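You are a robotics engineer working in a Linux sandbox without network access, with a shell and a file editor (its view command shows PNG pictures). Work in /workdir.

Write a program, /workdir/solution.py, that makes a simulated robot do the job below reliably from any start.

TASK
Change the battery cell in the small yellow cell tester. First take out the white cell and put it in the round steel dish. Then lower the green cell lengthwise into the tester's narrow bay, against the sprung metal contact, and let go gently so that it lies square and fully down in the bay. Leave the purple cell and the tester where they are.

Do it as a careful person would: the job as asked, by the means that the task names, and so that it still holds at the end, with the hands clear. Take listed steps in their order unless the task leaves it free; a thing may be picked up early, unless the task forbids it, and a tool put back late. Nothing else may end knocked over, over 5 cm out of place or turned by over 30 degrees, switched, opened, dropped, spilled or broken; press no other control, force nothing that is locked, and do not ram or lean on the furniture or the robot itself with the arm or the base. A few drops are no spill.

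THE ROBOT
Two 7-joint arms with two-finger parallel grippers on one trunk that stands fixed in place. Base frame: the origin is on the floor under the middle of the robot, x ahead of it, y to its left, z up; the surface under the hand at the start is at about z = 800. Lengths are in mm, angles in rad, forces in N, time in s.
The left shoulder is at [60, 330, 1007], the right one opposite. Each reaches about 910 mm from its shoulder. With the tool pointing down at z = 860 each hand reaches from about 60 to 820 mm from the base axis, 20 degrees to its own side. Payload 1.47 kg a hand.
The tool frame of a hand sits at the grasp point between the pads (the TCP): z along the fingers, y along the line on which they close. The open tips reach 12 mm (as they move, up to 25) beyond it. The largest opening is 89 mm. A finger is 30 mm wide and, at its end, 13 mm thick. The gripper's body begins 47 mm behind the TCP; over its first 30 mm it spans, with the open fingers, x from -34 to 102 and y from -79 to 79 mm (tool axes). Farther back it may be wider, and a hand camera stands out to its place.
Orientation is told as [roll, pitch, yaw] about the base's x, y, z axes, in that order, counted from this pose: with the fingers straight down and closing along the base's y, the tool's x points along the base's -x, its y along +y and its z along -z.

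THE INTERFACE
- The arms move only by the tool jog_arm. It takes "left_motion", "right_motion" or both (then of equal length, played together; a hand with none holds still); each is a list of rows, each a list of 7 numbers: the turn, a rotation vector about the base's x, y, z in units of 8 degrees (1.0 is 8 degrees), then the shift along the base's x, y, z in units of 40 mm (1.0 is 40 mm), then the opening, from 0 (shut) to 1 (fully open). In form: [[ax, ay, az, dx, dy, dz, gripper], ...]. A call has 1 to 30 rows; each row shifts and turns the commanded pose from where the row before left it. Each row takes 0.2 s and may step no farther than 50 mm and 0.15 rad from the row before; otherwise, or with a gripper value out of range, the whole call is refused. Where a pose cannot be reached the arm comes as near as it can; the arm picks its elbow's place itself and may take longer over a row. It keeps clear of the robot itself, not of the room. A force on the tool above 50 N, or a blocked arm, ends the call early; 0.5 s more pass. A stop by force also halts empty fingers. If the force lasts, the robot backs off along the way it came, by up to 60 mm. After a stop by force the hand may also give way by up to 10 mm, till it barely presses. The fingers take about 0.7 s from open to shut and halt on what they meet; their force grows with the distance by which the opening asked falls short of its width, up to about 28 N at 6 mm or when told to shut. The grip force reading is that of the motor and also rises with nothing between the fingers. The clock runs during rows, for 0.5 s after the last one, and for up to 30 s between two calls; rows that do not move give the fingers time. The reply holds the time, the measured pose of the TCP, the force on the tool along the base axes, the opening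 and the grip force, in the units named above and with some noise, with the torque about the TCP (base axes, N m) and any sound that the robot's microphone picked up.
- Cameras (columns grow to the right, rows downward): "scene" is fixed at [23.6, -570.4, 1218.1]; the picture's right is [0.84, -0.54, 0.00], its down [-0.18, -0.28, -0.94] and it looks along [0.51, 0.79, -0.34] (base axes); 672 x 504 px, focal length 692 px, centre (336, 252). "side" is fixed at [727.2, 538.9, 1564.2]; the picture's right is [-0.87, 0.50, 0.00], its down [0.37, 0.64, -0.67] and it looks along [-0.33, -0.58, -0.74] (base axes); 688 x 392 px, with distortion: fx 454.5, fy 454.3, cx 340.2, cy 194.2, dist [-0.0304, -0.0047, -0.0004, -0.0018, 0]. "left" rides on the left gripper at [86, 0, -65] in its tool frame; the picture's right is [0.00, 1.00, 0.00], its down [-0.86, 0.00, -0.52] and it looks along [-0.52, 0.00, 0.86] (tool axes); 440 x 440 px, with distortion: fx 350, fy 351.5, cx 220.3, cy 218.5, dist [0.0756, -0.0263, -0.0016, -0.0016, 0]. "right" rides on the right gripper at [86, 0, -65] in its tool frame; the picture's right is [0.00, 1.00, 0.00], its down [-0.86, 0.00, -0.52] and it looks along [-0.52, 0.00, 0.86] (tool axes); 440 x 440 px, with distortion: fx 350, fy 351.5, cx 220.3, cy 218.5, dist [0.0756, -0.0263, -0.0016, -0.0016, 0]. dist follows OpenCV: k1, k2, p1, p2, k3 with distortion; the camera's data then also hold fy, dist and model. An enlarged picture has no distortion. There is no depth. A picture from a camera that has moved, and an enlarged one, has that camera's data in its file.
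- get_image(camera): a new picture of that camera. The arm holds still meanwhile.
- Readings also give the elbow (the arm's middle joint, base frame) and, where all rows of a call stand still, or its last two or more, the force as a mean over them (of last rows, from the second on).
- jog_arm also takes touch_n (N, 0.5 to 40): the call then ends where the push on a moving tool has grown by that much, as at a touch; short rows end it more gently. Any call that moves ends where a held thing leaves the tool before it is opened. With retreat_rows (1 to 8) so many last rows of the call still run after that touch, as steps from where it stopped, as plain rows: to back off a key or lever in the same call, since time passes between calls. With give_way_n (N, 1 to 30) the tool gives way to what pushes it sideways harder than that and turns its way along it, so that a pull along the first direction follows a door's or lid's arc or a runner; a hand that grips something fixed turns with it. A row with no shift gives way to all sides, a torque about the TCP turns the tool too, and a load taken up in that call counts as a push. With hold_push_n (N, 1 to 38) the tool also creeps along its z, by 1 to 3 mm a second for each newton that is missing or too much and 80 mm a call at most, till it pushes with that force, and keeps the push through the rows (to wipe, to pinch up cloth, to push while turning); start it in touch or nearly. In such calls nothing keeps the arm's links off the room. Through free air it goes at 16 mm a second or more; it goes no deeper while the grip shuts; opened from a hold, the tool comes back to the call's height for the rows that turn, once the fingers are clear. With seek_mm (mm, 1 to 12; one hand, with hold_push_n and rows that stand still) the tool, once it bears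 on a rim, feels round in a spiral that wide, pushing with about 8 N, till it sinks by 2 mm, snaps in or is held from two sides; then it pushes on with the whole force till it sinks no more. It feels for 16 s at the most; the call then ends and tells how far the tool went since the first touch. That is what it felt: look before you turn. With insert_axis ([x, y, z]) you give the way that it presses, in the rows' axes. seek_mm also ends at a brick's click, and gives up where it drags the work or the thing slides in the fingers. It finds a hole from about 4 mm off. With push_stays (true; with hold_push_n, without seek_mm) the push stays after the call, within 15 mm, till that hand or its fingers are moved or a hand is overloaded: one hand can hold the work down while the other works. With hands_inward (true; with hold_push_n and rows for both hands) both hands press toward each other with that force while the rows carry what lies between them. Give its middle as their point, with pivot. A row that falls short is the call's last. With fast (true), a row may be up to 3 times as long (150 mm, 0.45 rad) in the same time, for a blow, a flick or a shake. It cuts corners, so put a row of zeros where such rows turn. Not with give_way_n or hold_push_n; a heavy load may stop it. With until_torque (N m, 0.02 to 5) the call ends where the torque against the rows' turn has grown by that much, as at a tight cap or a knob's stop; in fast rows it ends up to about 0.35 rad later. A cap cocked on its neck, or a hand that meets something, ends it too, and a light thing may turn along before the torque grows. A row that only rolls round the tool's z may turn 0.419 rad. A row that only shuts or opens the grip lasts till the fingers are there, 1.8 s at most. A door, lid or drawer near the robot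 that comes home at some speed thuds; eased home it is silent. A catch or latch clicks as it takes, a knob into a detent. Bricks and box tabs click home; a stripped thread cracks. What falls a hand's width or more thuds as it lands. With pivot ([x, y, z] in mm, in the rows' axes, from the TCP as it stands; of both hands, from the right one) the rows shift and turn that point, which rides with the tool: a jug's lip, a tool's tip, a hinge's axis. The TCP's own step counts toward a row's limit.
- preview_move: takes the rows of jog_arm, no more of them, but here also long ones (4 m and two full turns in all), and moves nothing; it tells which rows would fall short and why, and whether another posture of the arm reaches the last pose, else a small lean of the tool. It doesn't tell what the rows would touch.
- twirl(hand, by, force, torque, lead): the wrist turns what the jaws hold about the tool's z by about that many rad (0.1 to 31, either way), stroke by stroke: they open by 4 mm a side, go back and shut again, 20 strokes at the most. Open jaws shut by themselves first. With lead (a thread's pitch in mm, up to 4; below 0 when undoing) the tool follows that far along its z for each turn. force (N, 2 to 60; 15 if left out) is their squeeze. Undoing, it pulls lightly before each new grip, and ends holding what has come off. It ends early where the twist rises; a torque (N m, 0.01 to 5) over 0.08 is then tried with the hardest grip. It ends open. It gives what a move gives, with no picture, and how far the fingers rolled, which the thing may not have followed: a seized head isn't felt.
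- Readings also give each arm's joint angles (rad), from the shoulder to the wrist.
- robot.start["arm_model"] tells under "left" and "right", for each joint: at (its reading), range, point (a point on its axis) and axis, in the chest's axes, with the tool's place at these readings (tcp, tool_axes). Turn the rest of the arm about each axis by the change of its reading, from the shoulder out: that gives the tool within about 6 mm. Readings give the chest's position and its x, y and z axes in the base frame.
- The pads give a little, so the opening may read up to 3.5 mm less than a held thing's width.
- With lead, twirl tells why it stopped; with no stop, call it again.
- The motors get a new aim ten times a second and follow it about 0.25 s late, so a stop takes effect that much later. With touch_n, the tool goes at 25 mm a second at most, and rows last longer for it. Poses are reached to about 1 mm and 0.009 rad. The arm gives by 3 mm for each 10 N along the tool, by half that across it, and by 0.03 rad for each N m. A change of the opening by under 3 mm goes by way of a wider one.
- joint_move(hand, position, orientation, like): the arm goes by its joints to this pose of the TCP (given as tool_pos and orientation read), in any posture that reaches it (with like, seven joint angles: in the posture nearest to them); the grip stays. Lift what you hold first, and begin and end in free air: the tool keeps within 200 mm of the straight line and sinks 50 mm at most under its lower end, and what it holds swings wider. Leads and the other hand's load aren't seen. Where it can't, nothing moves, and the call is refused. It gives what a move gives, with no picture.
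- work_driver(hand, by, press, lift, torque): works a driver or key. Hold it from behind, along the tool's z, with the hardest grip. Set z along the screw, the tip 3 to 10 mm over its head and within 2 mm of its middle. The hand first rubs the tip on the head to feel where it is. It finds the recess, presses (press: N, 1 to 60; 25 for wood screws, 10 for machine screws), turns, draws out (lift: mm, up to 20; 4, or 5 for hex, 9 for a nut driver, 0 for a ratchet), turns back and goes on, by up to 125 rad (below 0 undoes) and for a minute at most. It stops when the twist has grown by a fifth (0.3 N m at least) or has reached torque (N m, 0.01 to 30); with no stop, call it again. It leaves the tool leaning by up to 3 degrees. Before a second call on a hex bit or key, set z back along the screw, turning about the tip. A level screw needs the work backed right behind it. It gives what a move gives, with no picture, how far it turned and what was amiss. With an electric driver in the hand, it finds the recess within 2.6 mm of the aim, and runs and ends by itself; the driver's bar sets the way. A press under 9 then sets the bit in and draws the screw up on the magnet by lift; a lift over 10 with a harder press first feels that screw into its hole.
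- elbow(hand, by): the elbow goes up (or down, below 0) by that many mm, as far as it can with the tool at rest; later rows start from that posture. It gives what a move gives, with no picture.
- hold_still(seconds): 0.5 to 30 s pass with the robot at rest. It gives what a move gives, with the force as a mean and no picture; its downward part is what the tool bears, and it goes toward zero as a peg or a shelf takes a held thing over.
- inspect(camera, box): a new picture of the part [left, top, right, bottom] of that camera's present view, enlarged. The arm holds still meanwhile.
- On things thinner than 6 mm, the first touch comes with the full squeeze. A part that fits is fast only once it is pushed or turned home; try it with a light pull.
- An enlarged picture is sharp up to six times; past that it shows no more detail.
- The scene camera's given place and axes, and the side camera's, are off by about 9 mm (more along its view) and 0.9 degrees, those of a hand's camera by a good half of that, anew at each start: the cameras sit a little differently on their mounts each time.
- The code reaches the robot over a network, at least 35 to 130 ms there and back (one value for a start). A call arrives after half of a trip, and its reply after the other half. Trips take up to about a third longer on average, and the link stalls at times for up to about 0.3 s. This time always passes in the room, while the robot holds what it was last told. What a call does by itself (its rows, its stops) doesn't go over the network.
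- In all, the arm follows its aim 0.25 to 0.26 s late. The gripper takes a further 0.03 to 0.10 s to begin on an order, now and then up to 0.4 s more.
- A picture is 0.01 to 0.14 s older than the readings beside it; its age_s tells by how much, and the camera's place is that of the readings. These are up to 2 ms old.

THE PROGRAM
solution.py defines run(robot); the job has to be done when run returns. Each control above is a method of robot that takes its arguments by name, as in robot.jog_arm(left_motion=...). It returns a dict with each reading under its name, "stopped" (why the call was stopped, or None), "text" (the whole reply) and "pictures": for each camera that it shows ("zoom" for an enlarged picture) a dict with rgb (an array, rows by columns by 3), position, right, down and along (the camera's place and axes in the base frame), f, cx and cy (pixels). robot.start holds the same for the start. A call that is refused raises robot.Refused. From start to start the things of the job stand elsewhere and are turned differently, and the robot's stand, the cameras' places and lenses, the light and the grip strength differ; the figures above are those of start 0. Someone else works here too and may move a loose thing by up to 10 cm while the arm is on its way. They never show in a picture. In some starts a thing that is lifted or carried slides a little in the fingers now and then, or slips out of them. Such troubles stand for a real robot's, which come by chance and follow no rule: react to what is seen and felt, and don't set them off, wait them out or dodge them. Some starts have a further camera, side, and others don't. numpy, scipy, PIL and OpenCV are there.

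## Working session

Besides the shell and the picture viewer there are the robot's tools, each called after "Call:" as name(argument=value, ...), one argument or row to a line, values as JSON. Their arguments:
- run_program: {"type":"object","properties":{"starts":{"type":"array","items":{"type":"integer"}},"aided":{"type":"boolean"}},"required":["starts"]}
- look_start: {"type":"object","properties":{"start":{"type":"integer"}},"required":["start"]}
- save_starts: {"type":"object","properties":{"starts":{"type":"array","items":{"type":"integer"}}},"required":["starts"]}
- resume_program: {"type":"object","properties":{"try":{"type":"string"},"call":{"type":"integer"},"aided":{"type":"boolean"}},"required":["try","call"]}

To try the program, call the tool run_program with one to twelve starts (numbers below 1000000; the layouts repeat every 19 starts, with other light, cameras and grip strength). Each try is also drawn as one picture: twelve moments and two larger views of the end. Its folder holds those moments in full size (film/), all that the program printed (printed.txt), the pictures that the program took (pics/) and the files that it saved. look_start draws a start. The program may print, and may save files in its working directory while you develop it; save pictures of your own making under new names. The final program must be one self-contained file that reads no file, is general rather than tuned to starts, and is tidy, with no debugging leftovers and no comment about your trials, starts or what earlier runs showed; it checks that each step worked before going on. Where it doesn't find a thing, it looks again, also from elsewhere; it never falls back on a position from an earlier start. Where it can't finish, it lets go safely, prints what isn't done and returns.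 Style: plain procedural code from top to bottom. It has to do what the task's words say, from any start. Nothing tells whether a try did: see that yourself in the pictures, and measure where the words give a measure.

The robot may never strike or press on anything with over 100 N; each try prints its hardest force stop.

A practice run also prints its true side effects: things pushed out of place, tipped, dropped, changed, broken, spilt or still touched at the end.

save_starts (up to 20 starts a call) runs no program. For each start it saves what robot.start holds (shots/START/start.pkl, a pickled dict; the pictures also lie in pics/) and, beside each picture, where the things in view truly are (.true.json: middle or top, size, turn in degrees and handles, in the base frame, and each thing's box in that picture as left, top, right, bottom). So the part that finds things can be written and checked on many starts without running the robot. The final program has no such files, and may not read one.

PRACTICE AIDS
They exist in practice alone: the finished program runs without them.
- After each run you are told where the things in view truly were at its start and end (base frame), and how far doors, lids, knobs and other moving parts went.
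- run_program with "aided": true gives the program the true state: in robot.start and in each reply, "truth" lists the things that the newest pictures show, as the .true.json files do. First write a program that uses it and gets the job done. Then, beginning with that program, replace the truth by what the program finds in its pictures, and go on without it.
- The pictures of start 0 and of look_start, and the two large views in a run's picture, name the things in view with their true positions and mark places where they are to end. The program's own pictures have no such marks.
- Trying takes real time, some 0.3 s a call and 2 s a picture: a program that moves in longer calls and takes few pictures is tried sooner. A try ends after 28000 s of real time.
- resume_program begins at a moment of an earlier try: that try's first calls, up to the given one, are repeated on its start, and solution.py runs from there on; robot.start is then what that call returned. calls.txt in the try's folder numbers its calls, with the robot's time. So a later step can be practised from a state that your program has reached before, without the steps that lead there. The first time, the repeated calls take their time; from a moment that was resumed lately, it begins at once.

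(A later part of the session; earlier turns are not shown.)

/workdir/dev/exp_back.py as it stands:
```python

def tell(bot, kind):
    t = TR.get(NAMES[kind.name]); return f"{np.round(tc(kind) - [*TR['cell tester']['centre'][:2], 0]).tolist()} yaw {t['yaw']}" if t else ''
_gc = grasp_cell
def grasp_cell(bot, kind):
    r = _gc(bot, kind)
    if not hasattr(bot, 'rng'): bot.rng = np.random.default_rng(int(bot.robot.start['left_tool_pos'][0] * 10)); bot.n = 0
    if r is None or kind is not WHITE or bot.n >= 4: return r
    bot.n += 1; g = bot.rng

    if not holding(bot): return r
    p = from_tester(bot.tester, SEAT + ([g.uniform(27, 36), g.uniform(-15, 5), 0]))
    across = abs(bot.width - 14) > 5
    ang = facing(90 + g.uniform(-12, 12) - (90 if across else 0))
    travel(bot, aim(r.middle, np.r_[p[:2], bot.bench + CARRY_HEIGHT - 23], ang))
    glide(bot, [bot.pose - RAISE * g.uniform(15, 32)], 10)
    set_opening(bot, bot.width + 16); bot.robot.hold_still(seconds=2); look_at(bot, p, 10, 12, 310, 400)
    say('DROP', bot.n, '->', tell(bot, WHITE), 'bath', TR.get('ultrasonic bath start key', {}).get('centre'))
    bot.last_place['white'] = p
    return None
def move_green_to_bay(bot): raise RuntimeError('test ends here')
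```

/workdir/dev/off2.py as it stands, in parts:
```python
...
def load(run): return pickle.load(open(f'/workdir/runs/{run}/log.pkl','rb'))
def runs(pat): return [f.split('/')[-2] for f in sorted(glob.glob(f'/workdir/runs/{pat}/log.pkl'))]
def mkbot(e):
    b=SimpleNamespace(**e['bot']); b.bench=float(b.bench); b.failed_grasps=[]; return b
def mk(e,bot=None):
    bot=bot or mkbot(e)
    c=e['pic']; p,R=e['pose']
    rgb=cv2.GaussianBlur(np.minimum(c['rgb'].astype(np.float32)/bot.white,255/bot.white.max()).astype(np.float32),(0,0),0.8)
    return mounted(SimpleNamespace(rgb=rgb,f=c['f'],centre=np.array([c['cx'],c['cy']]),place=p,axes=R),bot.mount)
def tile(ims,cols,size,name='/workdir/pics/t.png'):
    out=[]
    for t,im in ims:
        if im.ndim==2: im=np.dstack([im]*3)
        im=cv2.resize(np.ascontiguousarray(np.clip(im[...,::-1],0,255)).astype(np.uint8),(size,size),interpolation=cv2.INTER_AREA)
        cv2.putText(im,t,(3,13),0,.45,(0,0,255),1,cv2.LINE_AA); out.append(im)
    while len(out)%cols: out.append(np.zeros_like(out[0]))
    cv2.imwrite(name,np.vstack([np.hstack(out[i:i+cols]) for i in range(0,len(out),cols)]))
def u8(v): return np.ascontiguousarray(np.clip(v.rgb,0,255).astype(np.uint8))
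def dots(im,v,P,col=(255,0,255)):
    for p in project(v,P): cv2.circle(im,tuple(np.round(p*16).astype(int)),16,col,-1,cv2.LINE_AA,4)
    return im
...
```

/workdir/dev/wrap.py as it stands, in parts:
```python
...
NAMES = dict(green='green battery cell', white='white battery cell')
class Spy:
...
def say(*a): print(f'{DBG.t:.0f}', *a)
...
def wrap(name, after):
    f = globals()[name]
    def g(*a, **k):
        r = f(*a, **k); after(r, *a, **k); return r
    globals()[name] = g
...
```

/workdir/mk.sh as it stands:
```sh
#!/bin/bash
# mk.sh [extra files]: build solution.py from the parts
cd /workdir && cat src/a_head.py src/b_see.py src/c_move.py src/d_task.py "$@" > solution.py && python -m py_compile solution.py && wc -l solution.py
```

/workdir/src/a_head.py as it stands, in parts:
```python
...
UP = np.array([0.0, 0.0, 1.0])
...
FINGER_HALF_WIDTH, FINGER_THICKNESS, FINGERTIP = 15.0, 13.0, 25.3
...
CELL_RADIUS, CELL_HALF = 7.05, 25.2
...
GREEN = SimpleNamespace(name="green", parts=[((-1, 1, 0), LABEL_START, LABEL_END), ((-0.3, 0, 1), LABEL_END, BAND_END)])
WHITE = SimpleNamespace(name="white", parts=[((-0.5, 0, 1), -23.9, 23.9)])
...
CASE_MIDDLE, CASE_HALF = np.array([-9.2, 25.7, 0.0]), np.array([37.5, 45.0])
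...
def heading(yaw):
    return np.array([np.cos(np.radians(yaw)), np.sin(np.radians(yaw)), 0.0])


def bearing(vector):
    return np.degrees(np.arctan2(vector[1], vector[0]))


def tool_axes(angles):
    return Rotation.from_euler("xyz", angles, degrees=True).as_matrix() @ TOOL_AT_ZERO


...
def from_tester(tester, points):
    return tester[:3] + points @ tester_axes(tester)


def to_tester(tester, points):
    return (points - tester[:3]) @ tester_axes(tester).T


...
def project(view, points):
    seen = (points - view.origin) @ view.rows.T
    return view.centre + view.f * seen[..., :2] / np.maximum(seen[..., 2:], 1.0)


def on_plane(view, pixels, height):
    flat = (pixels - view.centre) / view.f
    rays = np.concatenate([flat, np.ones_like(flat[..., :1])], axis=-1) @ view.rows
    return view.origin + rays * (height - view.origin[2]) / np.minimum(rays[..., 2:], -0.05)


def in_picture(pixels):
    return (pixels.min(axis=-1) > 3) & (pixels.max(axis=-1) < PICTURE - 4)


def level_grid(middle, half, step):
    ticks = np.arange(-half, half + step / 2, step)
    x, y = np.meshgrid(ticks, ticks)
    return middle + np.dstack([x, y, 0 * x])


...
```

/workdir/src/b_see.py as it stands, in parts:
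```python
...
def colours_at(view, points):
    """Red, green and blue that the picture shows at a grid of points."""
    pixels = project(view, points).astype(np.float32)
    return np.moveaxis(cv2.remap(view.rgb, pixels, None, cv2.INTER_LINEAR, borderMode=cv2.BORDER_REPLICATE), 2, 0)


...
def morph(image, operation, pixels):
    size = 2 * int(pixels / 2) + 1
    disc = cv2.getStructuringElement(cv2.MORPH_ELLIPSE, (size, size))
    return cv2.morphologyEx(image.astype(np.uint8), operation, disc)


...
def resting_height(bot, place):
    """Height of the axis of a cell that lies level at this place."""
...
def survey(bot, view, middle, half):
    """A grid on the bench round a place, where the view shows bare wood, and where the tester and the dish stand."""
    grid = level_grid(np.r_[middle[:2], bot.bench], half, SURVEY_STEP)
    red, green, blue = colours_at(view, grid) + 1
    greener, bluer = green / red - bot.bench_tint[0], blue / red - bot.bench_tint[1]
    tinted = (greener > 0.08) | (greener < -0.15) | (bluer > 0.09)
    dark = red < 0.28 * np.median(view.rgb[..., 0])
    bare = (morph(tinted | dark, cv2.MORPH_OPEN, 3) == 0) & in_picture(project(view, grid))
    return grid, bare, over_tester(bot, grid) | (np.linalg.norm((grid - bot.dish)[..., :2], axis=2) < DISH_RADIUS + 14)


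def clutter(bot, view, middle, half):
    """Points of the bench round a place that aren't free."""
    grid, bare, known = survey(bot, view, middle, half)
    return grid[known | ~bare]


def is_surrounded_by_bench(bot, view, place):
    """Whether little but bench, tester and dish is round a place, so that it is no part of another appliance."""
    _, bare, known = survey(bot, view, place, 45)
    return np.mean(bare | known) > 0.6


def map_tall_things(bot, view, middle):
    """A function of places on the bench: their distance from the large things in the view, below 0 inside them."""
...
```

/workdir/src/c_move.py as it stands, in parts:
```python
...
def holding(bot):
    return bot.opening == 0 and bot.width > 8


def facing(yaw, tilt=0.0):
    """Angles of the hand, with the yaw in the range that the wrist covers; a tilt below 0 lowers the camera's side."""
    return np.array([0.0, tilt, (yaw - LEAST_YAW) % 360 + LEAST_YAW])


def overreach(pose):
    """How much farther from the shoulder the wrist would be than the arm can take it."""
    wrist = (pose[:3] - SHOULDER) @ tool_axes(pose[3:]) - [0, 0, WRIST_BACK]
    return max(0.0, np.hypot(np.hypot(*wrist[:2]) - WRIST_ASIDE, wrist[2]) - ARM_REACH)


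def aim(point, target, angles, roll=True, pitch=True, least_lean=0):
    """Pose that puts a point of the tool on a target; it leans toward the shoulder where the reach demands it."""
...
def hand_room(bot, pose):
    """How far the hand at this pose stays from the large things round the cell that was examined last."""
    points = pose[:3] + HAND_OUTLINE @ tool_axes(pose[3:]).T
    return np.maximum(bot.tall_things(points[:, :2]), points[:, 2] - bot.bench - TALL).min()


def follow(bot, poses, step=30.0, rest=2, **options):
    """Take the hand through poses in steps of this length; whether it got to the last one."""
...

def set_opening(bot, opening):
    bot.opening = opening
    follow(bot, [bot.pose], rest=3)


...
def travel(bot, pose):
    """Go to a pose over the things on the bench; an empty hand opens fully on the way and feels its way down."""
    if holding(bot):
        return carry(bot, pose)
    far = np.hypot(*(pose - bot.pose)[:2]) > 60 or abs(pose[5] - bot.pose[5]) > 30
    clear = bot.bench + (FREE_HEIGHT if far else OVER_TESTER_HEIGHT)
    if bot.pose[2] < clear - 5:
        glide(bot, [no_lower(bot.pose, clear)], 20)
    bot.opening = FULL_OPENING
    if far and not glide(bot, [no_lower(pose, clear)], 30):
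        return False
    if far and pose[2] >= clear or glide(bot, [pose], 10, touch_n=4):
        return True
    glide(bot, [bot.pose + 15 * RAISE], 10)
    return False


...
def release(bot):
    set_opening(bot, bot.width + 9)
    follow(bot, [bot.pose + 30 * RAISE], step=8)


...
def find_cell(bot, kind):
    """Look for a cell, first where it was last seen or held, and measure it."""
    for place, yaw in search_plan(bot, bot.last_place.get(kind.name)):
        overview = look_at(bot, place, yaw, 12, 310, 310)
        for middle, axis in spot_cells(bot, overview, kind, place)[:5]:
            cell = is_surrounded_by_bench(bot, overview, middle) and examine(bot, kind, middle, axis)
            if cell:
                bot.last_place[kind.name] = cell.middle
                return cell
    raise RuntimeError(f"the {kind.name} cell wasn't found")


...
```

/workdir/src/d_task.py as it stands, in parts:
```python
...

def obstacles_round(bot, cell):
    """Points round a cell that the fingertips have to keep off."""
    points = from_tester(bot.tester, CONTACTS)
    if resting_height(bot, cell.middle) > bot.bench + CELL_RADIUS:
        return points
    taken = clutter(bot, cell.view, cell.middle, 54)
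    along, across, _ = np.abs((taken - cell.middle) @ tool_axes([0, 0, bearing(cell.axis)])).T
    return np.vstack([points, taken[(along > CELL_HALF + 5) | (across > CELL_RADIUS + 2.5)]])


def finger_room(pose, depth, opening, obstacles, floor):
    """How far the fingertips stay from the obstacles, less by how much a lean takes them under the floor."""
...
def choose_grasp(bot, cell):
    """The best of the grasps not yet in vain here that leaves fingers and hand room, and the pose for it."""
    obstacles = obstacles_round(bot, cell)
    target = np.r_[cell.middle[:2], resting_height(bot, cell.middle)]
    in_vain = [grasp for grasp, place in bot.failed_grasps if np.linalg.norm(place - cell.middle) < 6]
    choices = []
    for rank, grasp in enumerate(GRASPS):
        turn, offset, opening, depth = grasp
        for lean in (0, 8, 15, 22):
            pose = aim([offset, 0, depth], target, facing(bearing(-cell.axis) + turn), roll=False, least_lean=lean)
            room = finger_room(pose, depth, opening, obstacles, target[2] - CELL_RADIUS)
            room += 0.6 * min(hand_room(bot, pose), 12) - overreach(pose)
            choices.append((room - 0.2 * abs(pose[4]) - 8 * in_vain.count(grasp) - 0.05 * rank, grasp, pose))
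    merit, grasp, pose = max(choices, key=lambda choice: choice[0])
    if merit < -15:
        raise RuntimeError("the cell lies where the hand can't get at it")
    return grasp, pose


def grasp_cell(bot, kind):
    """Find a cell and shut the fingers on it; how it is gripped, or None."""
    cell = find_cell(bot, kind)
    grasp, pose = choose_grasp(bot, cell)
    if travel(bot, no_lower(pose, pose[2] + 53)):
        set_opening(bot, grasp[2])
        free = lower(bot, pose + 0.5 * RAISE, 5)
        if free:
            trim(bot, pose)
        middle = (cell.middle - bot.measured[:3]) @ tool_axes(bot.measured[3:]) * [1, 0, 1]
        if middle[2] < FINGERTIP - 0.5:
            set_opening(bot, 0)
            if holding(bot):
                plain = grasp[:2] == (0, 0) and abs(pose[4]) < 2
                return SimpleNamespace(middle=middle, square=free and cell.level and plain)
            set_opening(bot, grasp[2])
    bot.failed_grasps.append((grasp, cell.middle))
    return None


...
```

```bash
cd /workdir && cp -r src dev/src_v2a && python - <<'E'
import re
p='src/b_see.py'; s=open(p).read()
s=s.replace('''    """Whether little but bench, tester and dish is round a place, so that it is no part of another appliance."""
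    _, bare, known = survey(bot, view, place, 45)
    return np.mean(bare | known) > 0.6''','''    """Whether a good share of what is round a place is bench, tester or dish, unlike on another appliance."""
    _, bare, known = survey(bot, view, place, 45)
    return np.mean(bare | known) > 0.33''').replace('is_surrounded_by_bench','is_on_bench')
open(p,'w').write(s)
p='src/c_move.py'; s=open(p).read().replace('is_surrounded_by_bench','is_on_bench'); open(p,'w').write(s)
p='src/d_task.py'; s=open(p).read()
s=s.replace('''def obstacles_round(bot, cell):
    """Points round a cell that the fingertips have to keep off."""''','''def obstacles_round(bot, cell, view, half):
    """Points round a cell that the fingertips have to keep off."""''')
s=s.replace("taken = clutter(bot, cell.view, cell.middle, 54)","taken = clutter(bot, view, cell.middle, half)")
s=s.replace("obstacles = obstacles_round(bot, cell)","obstacles = obstacles_round(bot, cell, cell.view, 54)")
s=s.replace('''        for lean in (0, 8, 15, 22):
            pose = aim([offset, 0, depth], target, facing(bearing(-cell.axis) + turn), roll=False, least_lean=lean)
            room = finger_room(pose, depth, opening, obstacles, target[2] - CELL_RADIUS)
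            room += 0.6 * min(hand_room(bot, pose), 12) - overreach(pose)
            choices.append((room - 0.2 * abs(pose[4]) - 8 * in_vain.count(grasp) - 0.05 * rank, grasp, pose))
''','''        drawback = 0.05 * rank + 0.2 * abs((turn + 45) % 90 - 45) + 8 * in_vain.count(grasp)
        for lean in (0, 8, 14, 19, 23, 27):
            pose = aim([offset, 0, depth], target, facing(bearing(-cell.axis) + turn), roll=False, least_lean=lean)
            room = finger_room(pose, depth, opening, obstacles, target[2] - CELL_RADIUS)
            room += np.interp(hand_room(bot, pose), [-50, 3, 12], [-100, 4, 7]) - overreach(pose)
            choices.append((room - 0.2 * abs(pose[4]) - drawback, grasp, pose))
''')
s=s.replace('''def grasp_cell(bot, kind):''','''def draw_clear(bot, cell):
    """Slide the held cell over the bench toward its freer side, halfway to the next thing; whether there was room."""
    way = heading(bot.pose[5])
    offsets = obstacles_round(bot, cell, bot.overview, 130) - cell.middle
    ahead = offsets[np.abs(offsets @ np.cross(UP, way)) < 45] @ way
    run = max((side * np.min(side * ahead[side * ahead > 14], initial=130) / 2 for side in (-1, 1)), key=abs)
    if abs(run) < 20 or resting_height(bot, cell.middle) > bot.bench + CELL_RADIUS:
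        return False
    follow(bot, [bot.pose + np.r_[run * way + 2 * UP, 0, 0, 0]], step=4, touch_n=4)
    release(bot)
    return True


def grasp_cell(bot, kind):''')
s=s.replace('''    """Find a cell and shut the fingers on it; how it is gripped, or None."""''','''    """Find a cell and shut the fingers on it; how it is gripped, or None. A weak grip only draws the cell clear."""''')
s=s.replace('''            if holding(bot):
                plain = grasp[:2] == (0, 0) and abs(pose[4]) < 2
                return SimpleNamespace(middle=middle, square=free and cell.level and plain)
''','''            if holding(bot):
                weak = turn % 90 or abs(offset) > 12 or offset and abs(pose[4]) > 5
                plain = turn == offset == 0 and abs(pose[4]) < 2
                if weak and draw_clear(bot, cell):
                    return None
                return SimpleNamespace(middle=middle, square=free and cell.level and plain)
''')
s=s.replace('''    grasp, pose = choose_grasp(bot, cell)
''','''    grasp, pose = choose_grasp(bot, cell)
    turn, offset, opening, _ = grasp
''').replace("set_opening(bot, grasp[2])","set_opening(bot, opening)")
open(p,'w').write(s)
p='dev/wrap.py'; s=open(p).read().replace("obstacles_round(bot, cell)","obstacles_round(bot, cell, cell.view, 54)")
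s+="wrap('draw_clear', lambda r, bot, cell: say('drawn', r, bot.measured[:2] - cell.middle[:2]))\n"
open(p,'w').write(s)
E
cat > dev/t15.py <<'E'
exec(open('/workdir/dev/off2.py').read())
import sys
ims=[]
for run in sys.argv[1:]:
  for run in runs(run):
    L=load(run); last=None
    for i,e in enumerate(L[:-2]):
        if e['tag']!='examine' or L[i+2]['tag']!='look_closely': continue
        bot=mkbot(e); ov=mk(e,bot); above=mk(L[i+1],bot)
        for kind in (WHITE,GREEN):
            t=L[i+1]['truth'].get(NAMES[kind.name])
            if t and np.linalg.norm(np.array(t['centre'])-e['target'])<10: break
        else: continue
        c=np.array(t['centre'],float)
        if last is not None and np.linalg.norm(c-last)<2: continue
        last=c
        bot.overview=ov; bot.tall_things=map_tall_things(bot,ov,e['target'])
        cell=SimpleNamespace(middle=c,axis=heading(t['yaw']),view=above)
        try: g,pose=choose_grasp(bot,cell)
        except RuntimeError as x: print(run,i,c,x); continue
        ob=obstacles_round(bot,cell,above,54)
        way = heading(pose[5])
        offsets = obstacles_round(bot, cell, bot.overview, 130) - cell.middle
        ahead = offsets[np.abs(offsets @ np.cross(UP, way)) < 45] @ way
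        rn = [side * np.min(side * ahead[side * ahead > 14], initial=130) / 2 for side in (-1, 1)]
        rel=(c-from_tester(bot.tester,CASE_MIDDLE))[:2]
        print(run,i,kind.name,rel.round(),t['yaw'],g,pose[3:].round(),'hand',round(hand_room(bot,pose)),'finger',round(finger_room(pose,g[3],g[2],ob,0),1),round(finger_room(pose,g[3],g[2],ob,resting_height(bot,c)-7.05),1),'run',np.round(rn))
        if g[1]:
            im=u8(ov); dots(im,ov,(offsets+c)[::7]); ims.append((f'{run} {i}',im))
if ims: tile(ims,4,380)
E
python dev/t15.py '025*' '024*'
```

```text
025_start0 13 white [29.  1.] -90.0 (0, 0, 30, 23.0) [ 0.  0. 90.] hand 50 finger 3.0 3.0 run [-13.  11.]
025_start0 18 white [111. -18.] -81.0 (0, 24, 22, 23.0) [ 0.  9. 99.] hand 3 finger 3.0 1.0 run [-7.  7.]
025_start0 23 white [151.   6.] -93.0 (270, -11, 60, 20.0) [  0. -19.  -3.] hand 3 finger 3.0 -2.3 run [-34.   7.]
025_start0 54 [828. 251. 807.] the cell lies where the hand can't get at it
025_start0 59 white [153.  -9.] -90.0 (255, -6, 60, 20.0) [  0. -27. -15.] hand 4 finger -0.6 -7.3 run [-32.   7.]
025_start1 13 white [29.  1.] -90.0 (0, 0, 30, 23.0) [ 0.  0. 90.] hand 51 finger 3.0 3.0 run [-13.  11.]
025_start1 18 white [148.  -3.] -94.0 (270, -11, 60, 20.0) [  0. -23.  -4.] hand 6 finger 3.0 -4.8 run [-55.   7.]
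025_start9 13 white [29.  1.] -90.0 (0, 0, 30, 23.0) [ 0.  0. 90.] hand 50 finger 3.0 3.0 run [-13.  11.]
025_start9 18 white [152.   9.] -139.0 (270, -11, 60, 20.0) [  0. -22. 311.] hand 3 finger 0.7 -6.8 run [-65.  13.]
025_start9 33 white [100.  23.] -137.0 (180, 24, 22, 23.0) [  0.   0. 223.] hand 17 finger 3.0 3.0 run [-7.  7.]
025_start9 39 white [-130.  -88.] -116.0 (0, 0, 30, 23.0) [ 0.  0. 64.] hand 108 finger 3.0 3.0 run [-8.  8.]
024_start0 13 white [29.  1.] -90.0 (0, 0, 30, 23.0) [ 0.  0. 90.] hand 52 finger 3.0 3.0 run [-13.  11.]
024_start0 18 white [-22. -32.] -82.0 (0, 24, 22, 23.0) [ 0.  0. 98.] hand 110 finger 3.0 3.0 run [-65.  24.]
024_start0 23 white [ 62. -49.] 146.0 (0, 0, 30, 23.0) [  0.   0. 326.] hand 42 finger 3.0 3.0 run [-12.  15.]
024_start0 28 white [ 54. -25.] 107.0 (75, 6, 60, 20.0) [0. 0. 2.] hand 43 finger 2.6 2.6 run [-8.  7.]
024_start1 13 white [29.  1.] -90.0 (0, 0, 30, 23.0) [ 0.  0. 90.] hand 51 finger 3.0 3.0 run [-13.  11.]
024_start1 18 white [-54. -37.] -70.0 (0, 24, 22, 23.0) [  0.   0. 110.] hand 88 finger -2.3 -2.3 run [-7.  7.]
024_start1 39 white [146.   8.] 107.0 (75, -11, 60, 20.0) [  0. -19.   2.] hand 8 finger 3.0 -2.2 run [-54.   7.]
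024_start9 13 white [29.  1.] -90.0 (0, 0, 30, 23.0) [ 0.  0. 90.] hand 51 finger 3.0 3.0 run [-13.  11.]
024_start9 23 [955. 200. 807.] the cell lies where the hand can't get at it
```

View /workdir/pics/t.png

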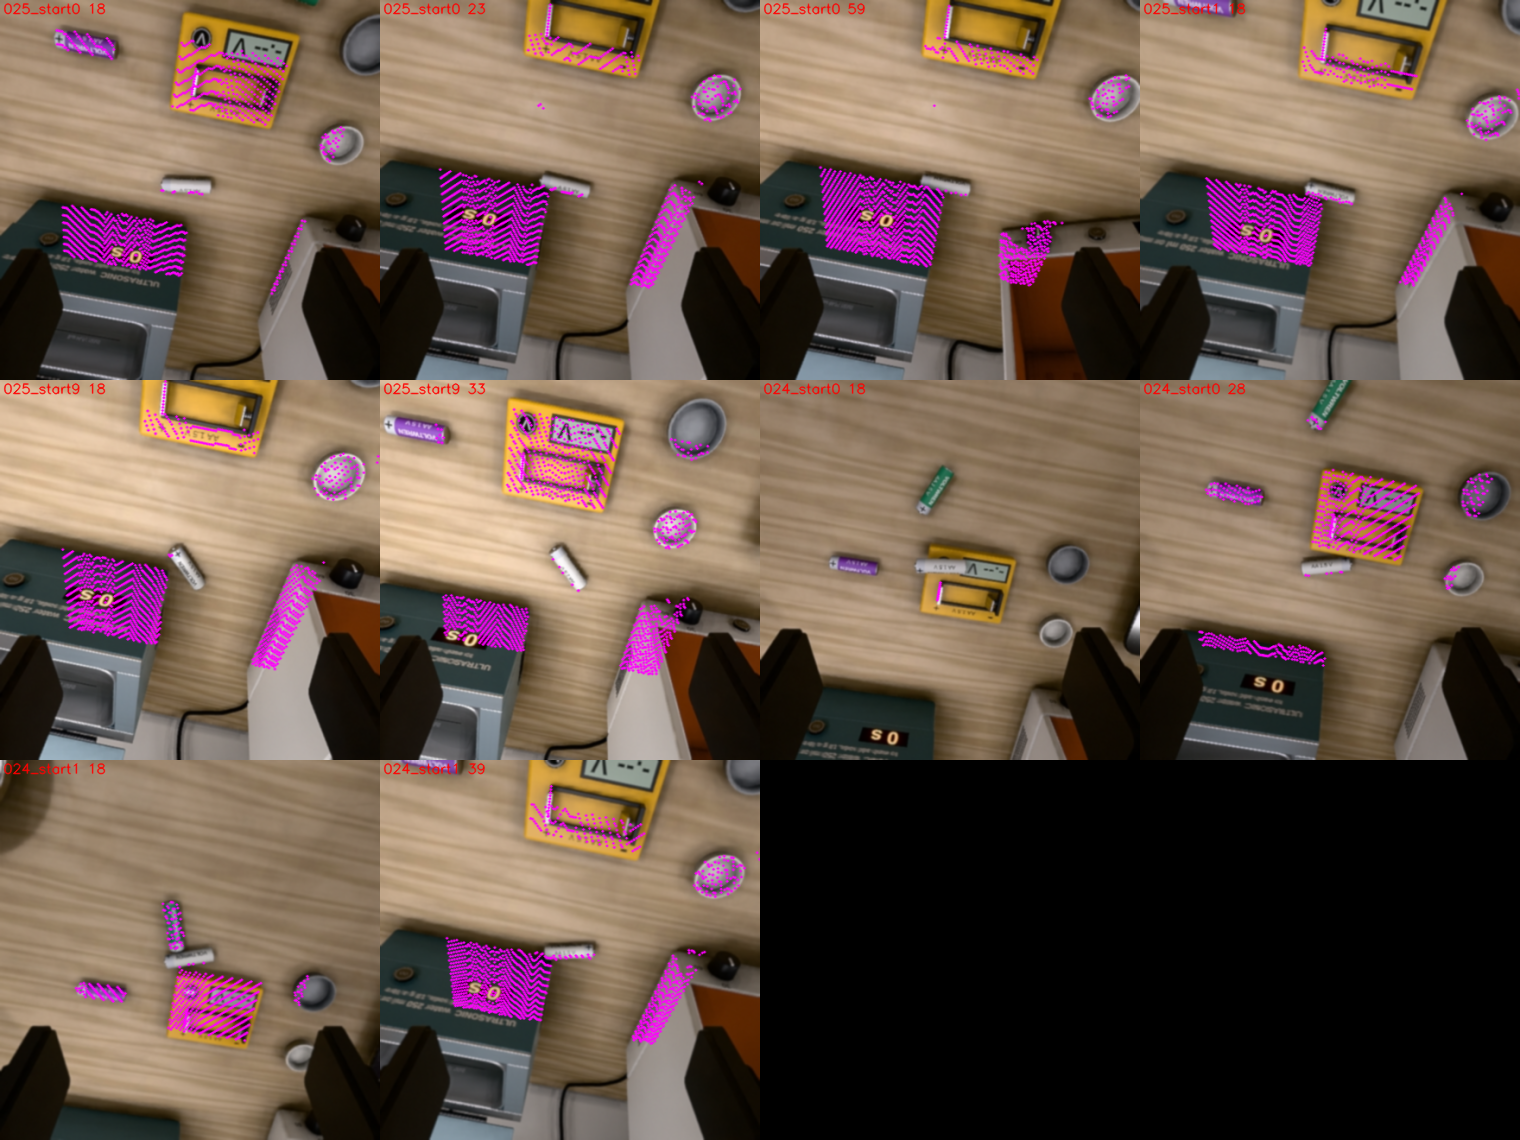

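```bash
cd /workdir && python - <<'E'
p='src/d_task.py'; s=open(p).read()
s=s.replace('''    along, across, _ = np.abs((taken - cell.middle) @ tool_axes([0, 0, bearing(cell.axis)])).T
    return np.vstack([points, taken[(along > CELL_HALF + 5) | (across > CELL_RADIUS + 2.5)]])''','''    behind = on_plane(view, project(view, cell.middle), bot.bench)
    along, across, _ = np.abs((taken - behind) @ tool_axes([0, 0, bearing(cell.axis)])).T
    return np.vstack([points, taken[(along > CELL_HALF + 5) | (across > CELL_RADIUS + 3)]])''')
s=s.replace('''    ahead = offsets[np.abs(offsets @ np.cross(UP, way)) < 45] @ way
    run = max((side * np.min(side * ahead[side * ahead > 14], initial=130) / 2 for side in (-1, 1)), key=abs)
''','''    ahead = offsets[np.abs(offsets @ np.cross(UP, way)) < bot.width / 2 + FINGER_THICKNESS + 6] @ way
    run = max((side * np.min(side * ahead[side * ahead > 14], initial=130) / 2 for side in (-1, 1)), key=abs)
''')
open(p,'w').write(s)
p='src/b_see.py'; s=open(p).read()
s=s.replace("morph(tinted | dark, cv2.MORPH_OPEN, 3) == 0","morph(tinted | dark, cv2.MORPH_OPEN, 5) == 0")
open(p,'w').write(s)
p='dev/t15.py'; s=open(p).read()
s=s.replace("< 45]","< (50 if g[2]>40 else 14)/2+19]")
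s=s.replace("im=u8(ov); dots(im,ov,(offsets+c)[::7]); ims.append((f'{run} {i}',im))","im=u8(ov); dots(im,ov,(offsets+c)[::3]); ims.append((f'{run} {i}',im)); im=u8(above); dots(im,above,ob[::2]); ims.append((f'{run} {i}',im))")
s=s.replace("tile(ims,4,380)","tile(ims,6,260)")
open(p,'w').write(s)
E
python dev/t15.py '025*' '024*' | grep -v '(0, 0, 30'
```

```text
025_start0 18 white [111. -18.] -81.0 (0, 24, 22, 23.0) [ 0.  9. 99.] hand 3 finger 3.0 1.0 run [-65.  65.]
025_start0 23 white [151.   6.] -93.0 (270, -11, 60, 20.0) [  0. -19.  -3.] hand 3 finger 3.0 -2.3 run [-56.   7.]
025_start0 54 [828. 251. 807.] the cell lies where the hand can't get at it
025_start0 59 white [153.  -9.] -90.0 (255, -6, 60, 20.0) [  0. -27. -15.] hand 4 finger -0.0 -6.8 run [-55.   7.]
025_start1 18 white [148.  -3.] -94.0 (270, -11, 60, 20.0) [  0. -23.  -4.] hand 6 finger 3.0 -4.8 run [-55.   8.]
025_start9 18 white [152.   9.] -139.0 (270, 6, 60, 20.0) [  0. -19. 311.] hand 4 finger 3.0 3.0 run [-65.  13.]
025_start9 33 white [100.  23.] -137.0 (180, 24, 22, 23.0) [  0.   0. 223.] hand 17 finger 3.0 3.0 run [-48.  32.]
024_start0 18 white [-22. -32.] -82.0 (0, 24, 22, 23.0) [ 0.  0. 98.] hand 109 finger 3.0 3.0 run [-65.  65.]
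024_start0 28 white [ 54. -25.] 107.0 (90, 11, 60, 20.0) [ 0.  0. 17.] hand 41 finger 1.4 1.4 run [-7. 50.]
024_start1 18 white [-54. -37.] -70.0 (0, 24, 22, 23.0) [  0.   0. 110.] hand 88 finger -2.3 -2.3 run [-7.  7.]
024_start1 39 white [146.   8.] 107.0 (75, -11, 60, 20.0) [  0. -19.   2.] hand 8 finger 3.0 -2.2 run [-54.   7.]
024_start9 23 [955. 200. 807.] the cell lies where the hand can't get at it
```

View /workdir/pics/t.png

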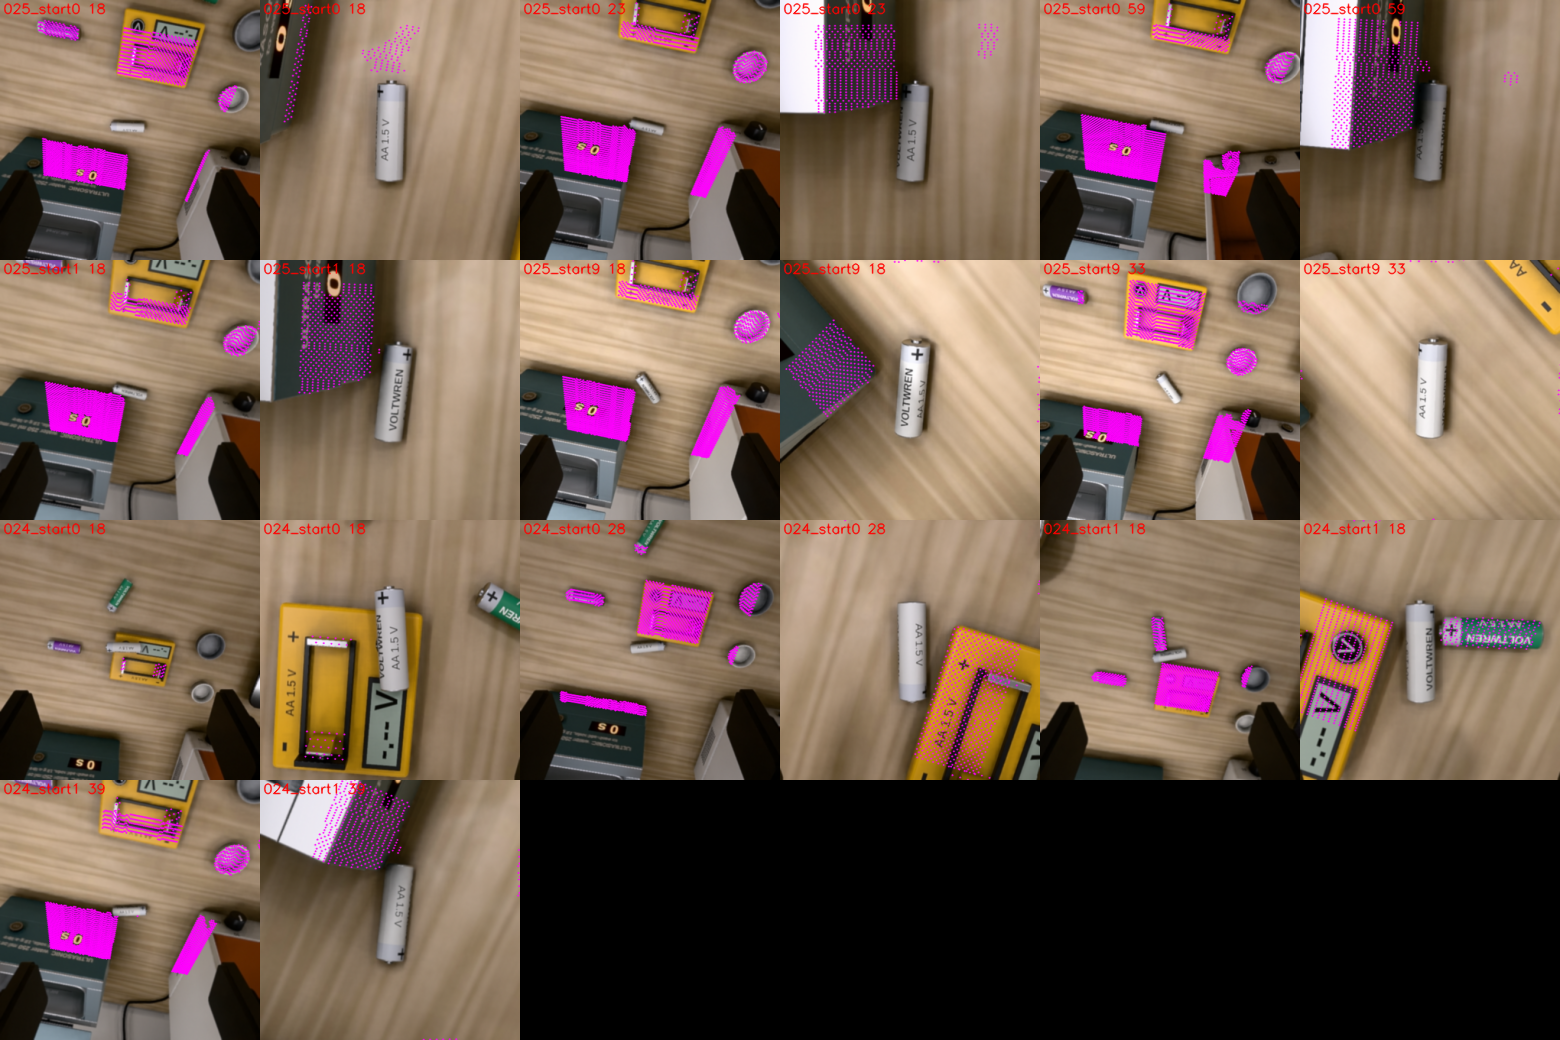

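```bash
cd /workdir && cat > dev/t16.py <<'E'
exec(open('/workdir/dev/off2.py').read())
out={}
for run in runs('01[6-9]*')+runs('02*'):
    try: L=load(run)
    except Exception: continue
    allt={}
    for i,e in enumerate(L):
        allt.update(e['truth'])
        if 'bench_tint' not in e['bot'] or e['tag'] not in('examine','look_closely','find_cell'): continue
        bot=mkbot(e)
        if bot.dish.shape!=(3,): continue
        v=mk(e,bot)
        close=v.f/np.linalg.norm(v.origin-e['target'])>2
        half=54 if close else 130
        grid=level_grid(np.r_[e['target'][:2],800],half,1.5)
        r,g,b=colours_at(v,grid)+1
        bl=b/r-bot.bench_tint[1]
        op=cv2.morphologyEx(bl.astype(np.float32),cv2.MORPH_OPEN,cv2.getStructuringElement(cv2.MORPH_ELLIPSE,(5,5)))
        ok=in_picture(project(v,grid))
        rel=to_tester(bot.tester,grid)-CASE_MIDDLE
        free=ok&(rel[...,1]<70)&(rel[...,1]>-200)&(rel[...,0]<120)&~((np.abs(rel[...,:2])<CASE_HALF+12).all(-1))&(np.linalg.norm((grid-bot.dish)[...,:2],axis=2)>110)&(grid[...,1]>-60)
        for n,t in allt.items():
            if 'battery' in n: free&=np.linalg.norm(grid[...,:2]-t['centre'][:2],axis=2)>40
        if close and free.sum()>100: out.setdefault('wood',[]).append((op[free].max(),run,i))
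        for n in ('lab beaker','white resin ball cup','grey resin ball cup','purple battery cell'):
            if n in e['truth']:
                c=np.array(e['truth'][n]['centre']); c=on_plane(v,project(v,c),800)
                m=ok&(np.linalg.norm((grid-c)[...,:2],axis=2)<(20 if 'beaker' in n else 4 if 'purple' in n else 12))
                if m.sum()>15: out.setdefault(n,[]).append((np.median(op[m]),run,i))
for n,v in out.items():
    x=np.array([a[0] for a in v]); print(n,len(x),np.percentile(x,[0,5,25,50,75,90,95,99,100]).round(3))
print(sorted(out['wood'])[-12:])
E
python dev/t16.py
```

```text
white resin ball cup 138 [0.23 0.24 0.25 0.26 0.28 0.28 0.28 0.29 0.29]
grey resin ball cup 118 [0.3  0.32 0.33 0.35 0.37 0.37 0.37 0.38 0.41]
purple battery cell 145 [0.38 0.43 0.46 0.48 0.51 0.51 0.52 0.54 0.54]
wood 271 [-0.01  0.02  0.03  0.04  0.07  0.08  0.1   0.47  1.26]
lab beaker 4 [0.13 0.13 0.15 0.19 0.27 0.32 0.34 0.36 0.36]
[(np.float32(0.101491295), '025_start0', 40), (np.float32(0.102110825), '025_start0', 32), (np.float32(0.10339053), '024_start0', 24), (np.float32(0.10622232), '016_start22', 13), (np.float32(0.1064811), '025_start0', 19), (np.float32(0.107596576), '017_start22', 13), (np.float32(0.121405385), '018_start22', 13), (np.float32(0.31554714), '018_start21', 42), (np.float32(0.3280386), '018_start21', 41), (np.float32(0.79475224), '017_start22', 24), (np.float32(1.0954188), '017_start22', 52), (np.float32(1.2616099), '017_start22', 41)]
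```

```bash
cd /workdir && sed -i 's/(bluer > 0.09)/(bluer > 0.125)/' src/b_see.py && cat > dev/t17.py <<'E'
exec(open('/workdir/dev/off2.py').read())
ims=[]
for run in runs('01[6-9]*')+runs('02*'):
    L=load(run); n=0
    for i,e in enumerate(L):
        if 'bench_tint' not in e['bot'] or e['tag'] not in('examine','find_cell') or 'lab beaker' not in e['truth']: continue
        bot=mkbot(e)
        if bot.dish.shape!=(3,): continue
        v=mk(e,bot); c=np.array(e['truth']['lab beaker']['centre'])
        p=project(v,c)
        if p.min()<40 or p.max()>400 or n>=1: continue
        n+=1
        mid=on_plane(v,v.centre,800)
        f=map_tall_things(bot,v,mid); cl=clutter(bot,v,mid,180)
        im=u8(v); dots(im,v,cl[::3]); g=level_grid(mid,180,6).reshape(-1,3); dots(im,v,g[f(g[:,:2])<0],(0,255,255))
        ims.append((f'{run} {i} {f(c[:2])[0]:.0f}',im))
print(len(ims)); tile(ims[:15],5,310)
E
python dev/t17.py
```

```text
5
```

View /workdir/pics/t.png

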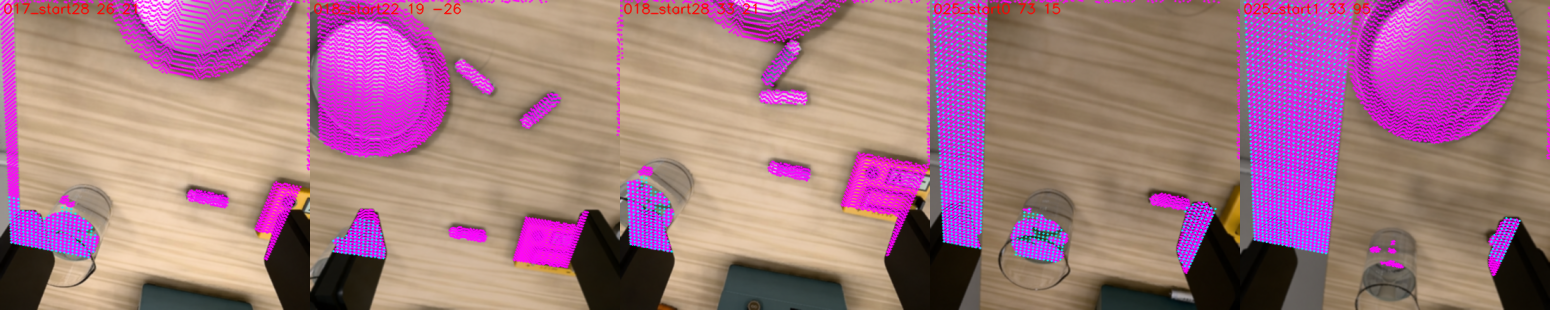

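```bash
cd /workdir && python - <<'E'
p='src/b_see.py'; s=open(p).read()
s=s.replace('''    tinted = (greener > 0.08) | (greener < -0.15) | (bluer > 0.125)
''','''    # Wide surveys must catch clear glass; close ones must not take the wood's sheen for a thing.
    tinted = (greener > 0.08) | (greener < -0.15) | (bluer > (0.09 if half > 100 else 0.125))
''')
open(p,'w').write(s)
E
python dev/t17.py; python dev/t15.py '025*' '024*' '02[0-3]*' '01[89]*' | grep -v '(0, 0, 30'; python dev/t17.py
```

```text
5
025_start0 18 white [111. -18.] -81.0 (270, -6, 60, 20.0) [ 0. -7.  9.] hand 12 finger 3.0 3.0 run [-34.  23.]
025_start0 23 white [151.   6.] -93.0 (270, -11, 60, 20.0) [  0. -19.  -3.] hand 3 finger 3.0 -2.3 run [-56.   7.]
025_start0 54 [828. 251. 807.] the cell lies where the hand can't get at it
025_start0 59 white [153.  -9.] -90.0 (255, -11, 60, 20.0) [  0. -27. -15.] hand 8 finger 3.0 -7.2 run [-55.   7.]
025_start1 18 white [148.  -3.] -94.0 (270, -11, 60, 20.0) [  0. -23.  -4.] hand 6 finger 3.0 -4.8 run [-55.   8.]
025_start9 18 white [152.   9.] -139.0 (270, 6, 60, 20.0) [  0. -19. 311.] hand 4 finger 3.0 3.0 run [-65.  13.]
025_start9 33 white [100.  23.] -137.0 (180, 24, 22, 23.0) [  0.   0. 223.] hand 17 finger 3.0 3.0 run [-48.  32.]
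024_start0 18 white [-22. -32.] -82.0 (0, 24, 22, 23.0) [ 0.  0. 98.] hand 109 finger 3.0 3.0 run [-65.  65.]
024_start0 28 white [ 54. -25.] 107.0 (90, 11, 60, 20.0) [ 0.  0. 17.] hand 41 finger 1.4 1.4 run [-7. 50.]
024_start1 18 white [-54. -37.] -70.0 (0, 24, 22, 23.0) [  0.   0. 110.] hand 88 finger -2.3 -2.3 run [-7.  7.]
024_start1 39 white [146.   8.] 107.0 (75, -11, 60, 20.0) [  0. -19.   2.] hand 8 finger 3.0 -2.2 run [-54.   7.]
024_start9 23 [955. 200. 807.] the cell lies where the hand can't get at it
5
```

View /workdir/pics/t.png

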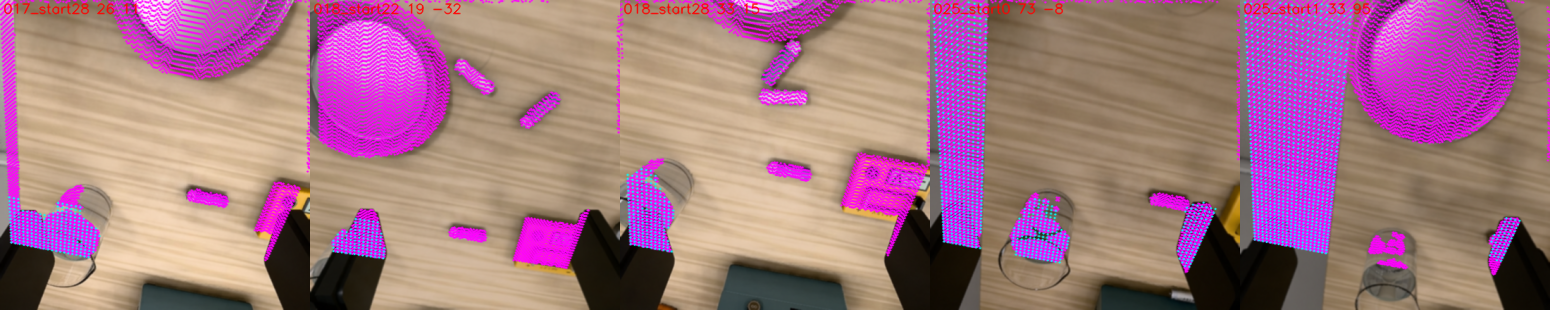

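```bash
cd /workdir && sed -i 's/if merit < -15:/if merit < -45:/; s/offset and abs(pose\[4\]) > 5/offset and abs(pose[4]) > 10/' src/d_task.py && ./mk.sh dev/wrap.py dev/exp_back.py && python dev/mock.py | tail -3
```

```text
1065 solution.py
Not done: put the white cell in the dish; seat the green cell in the tester's bay (the tester wasn't found).
40 end 14
```

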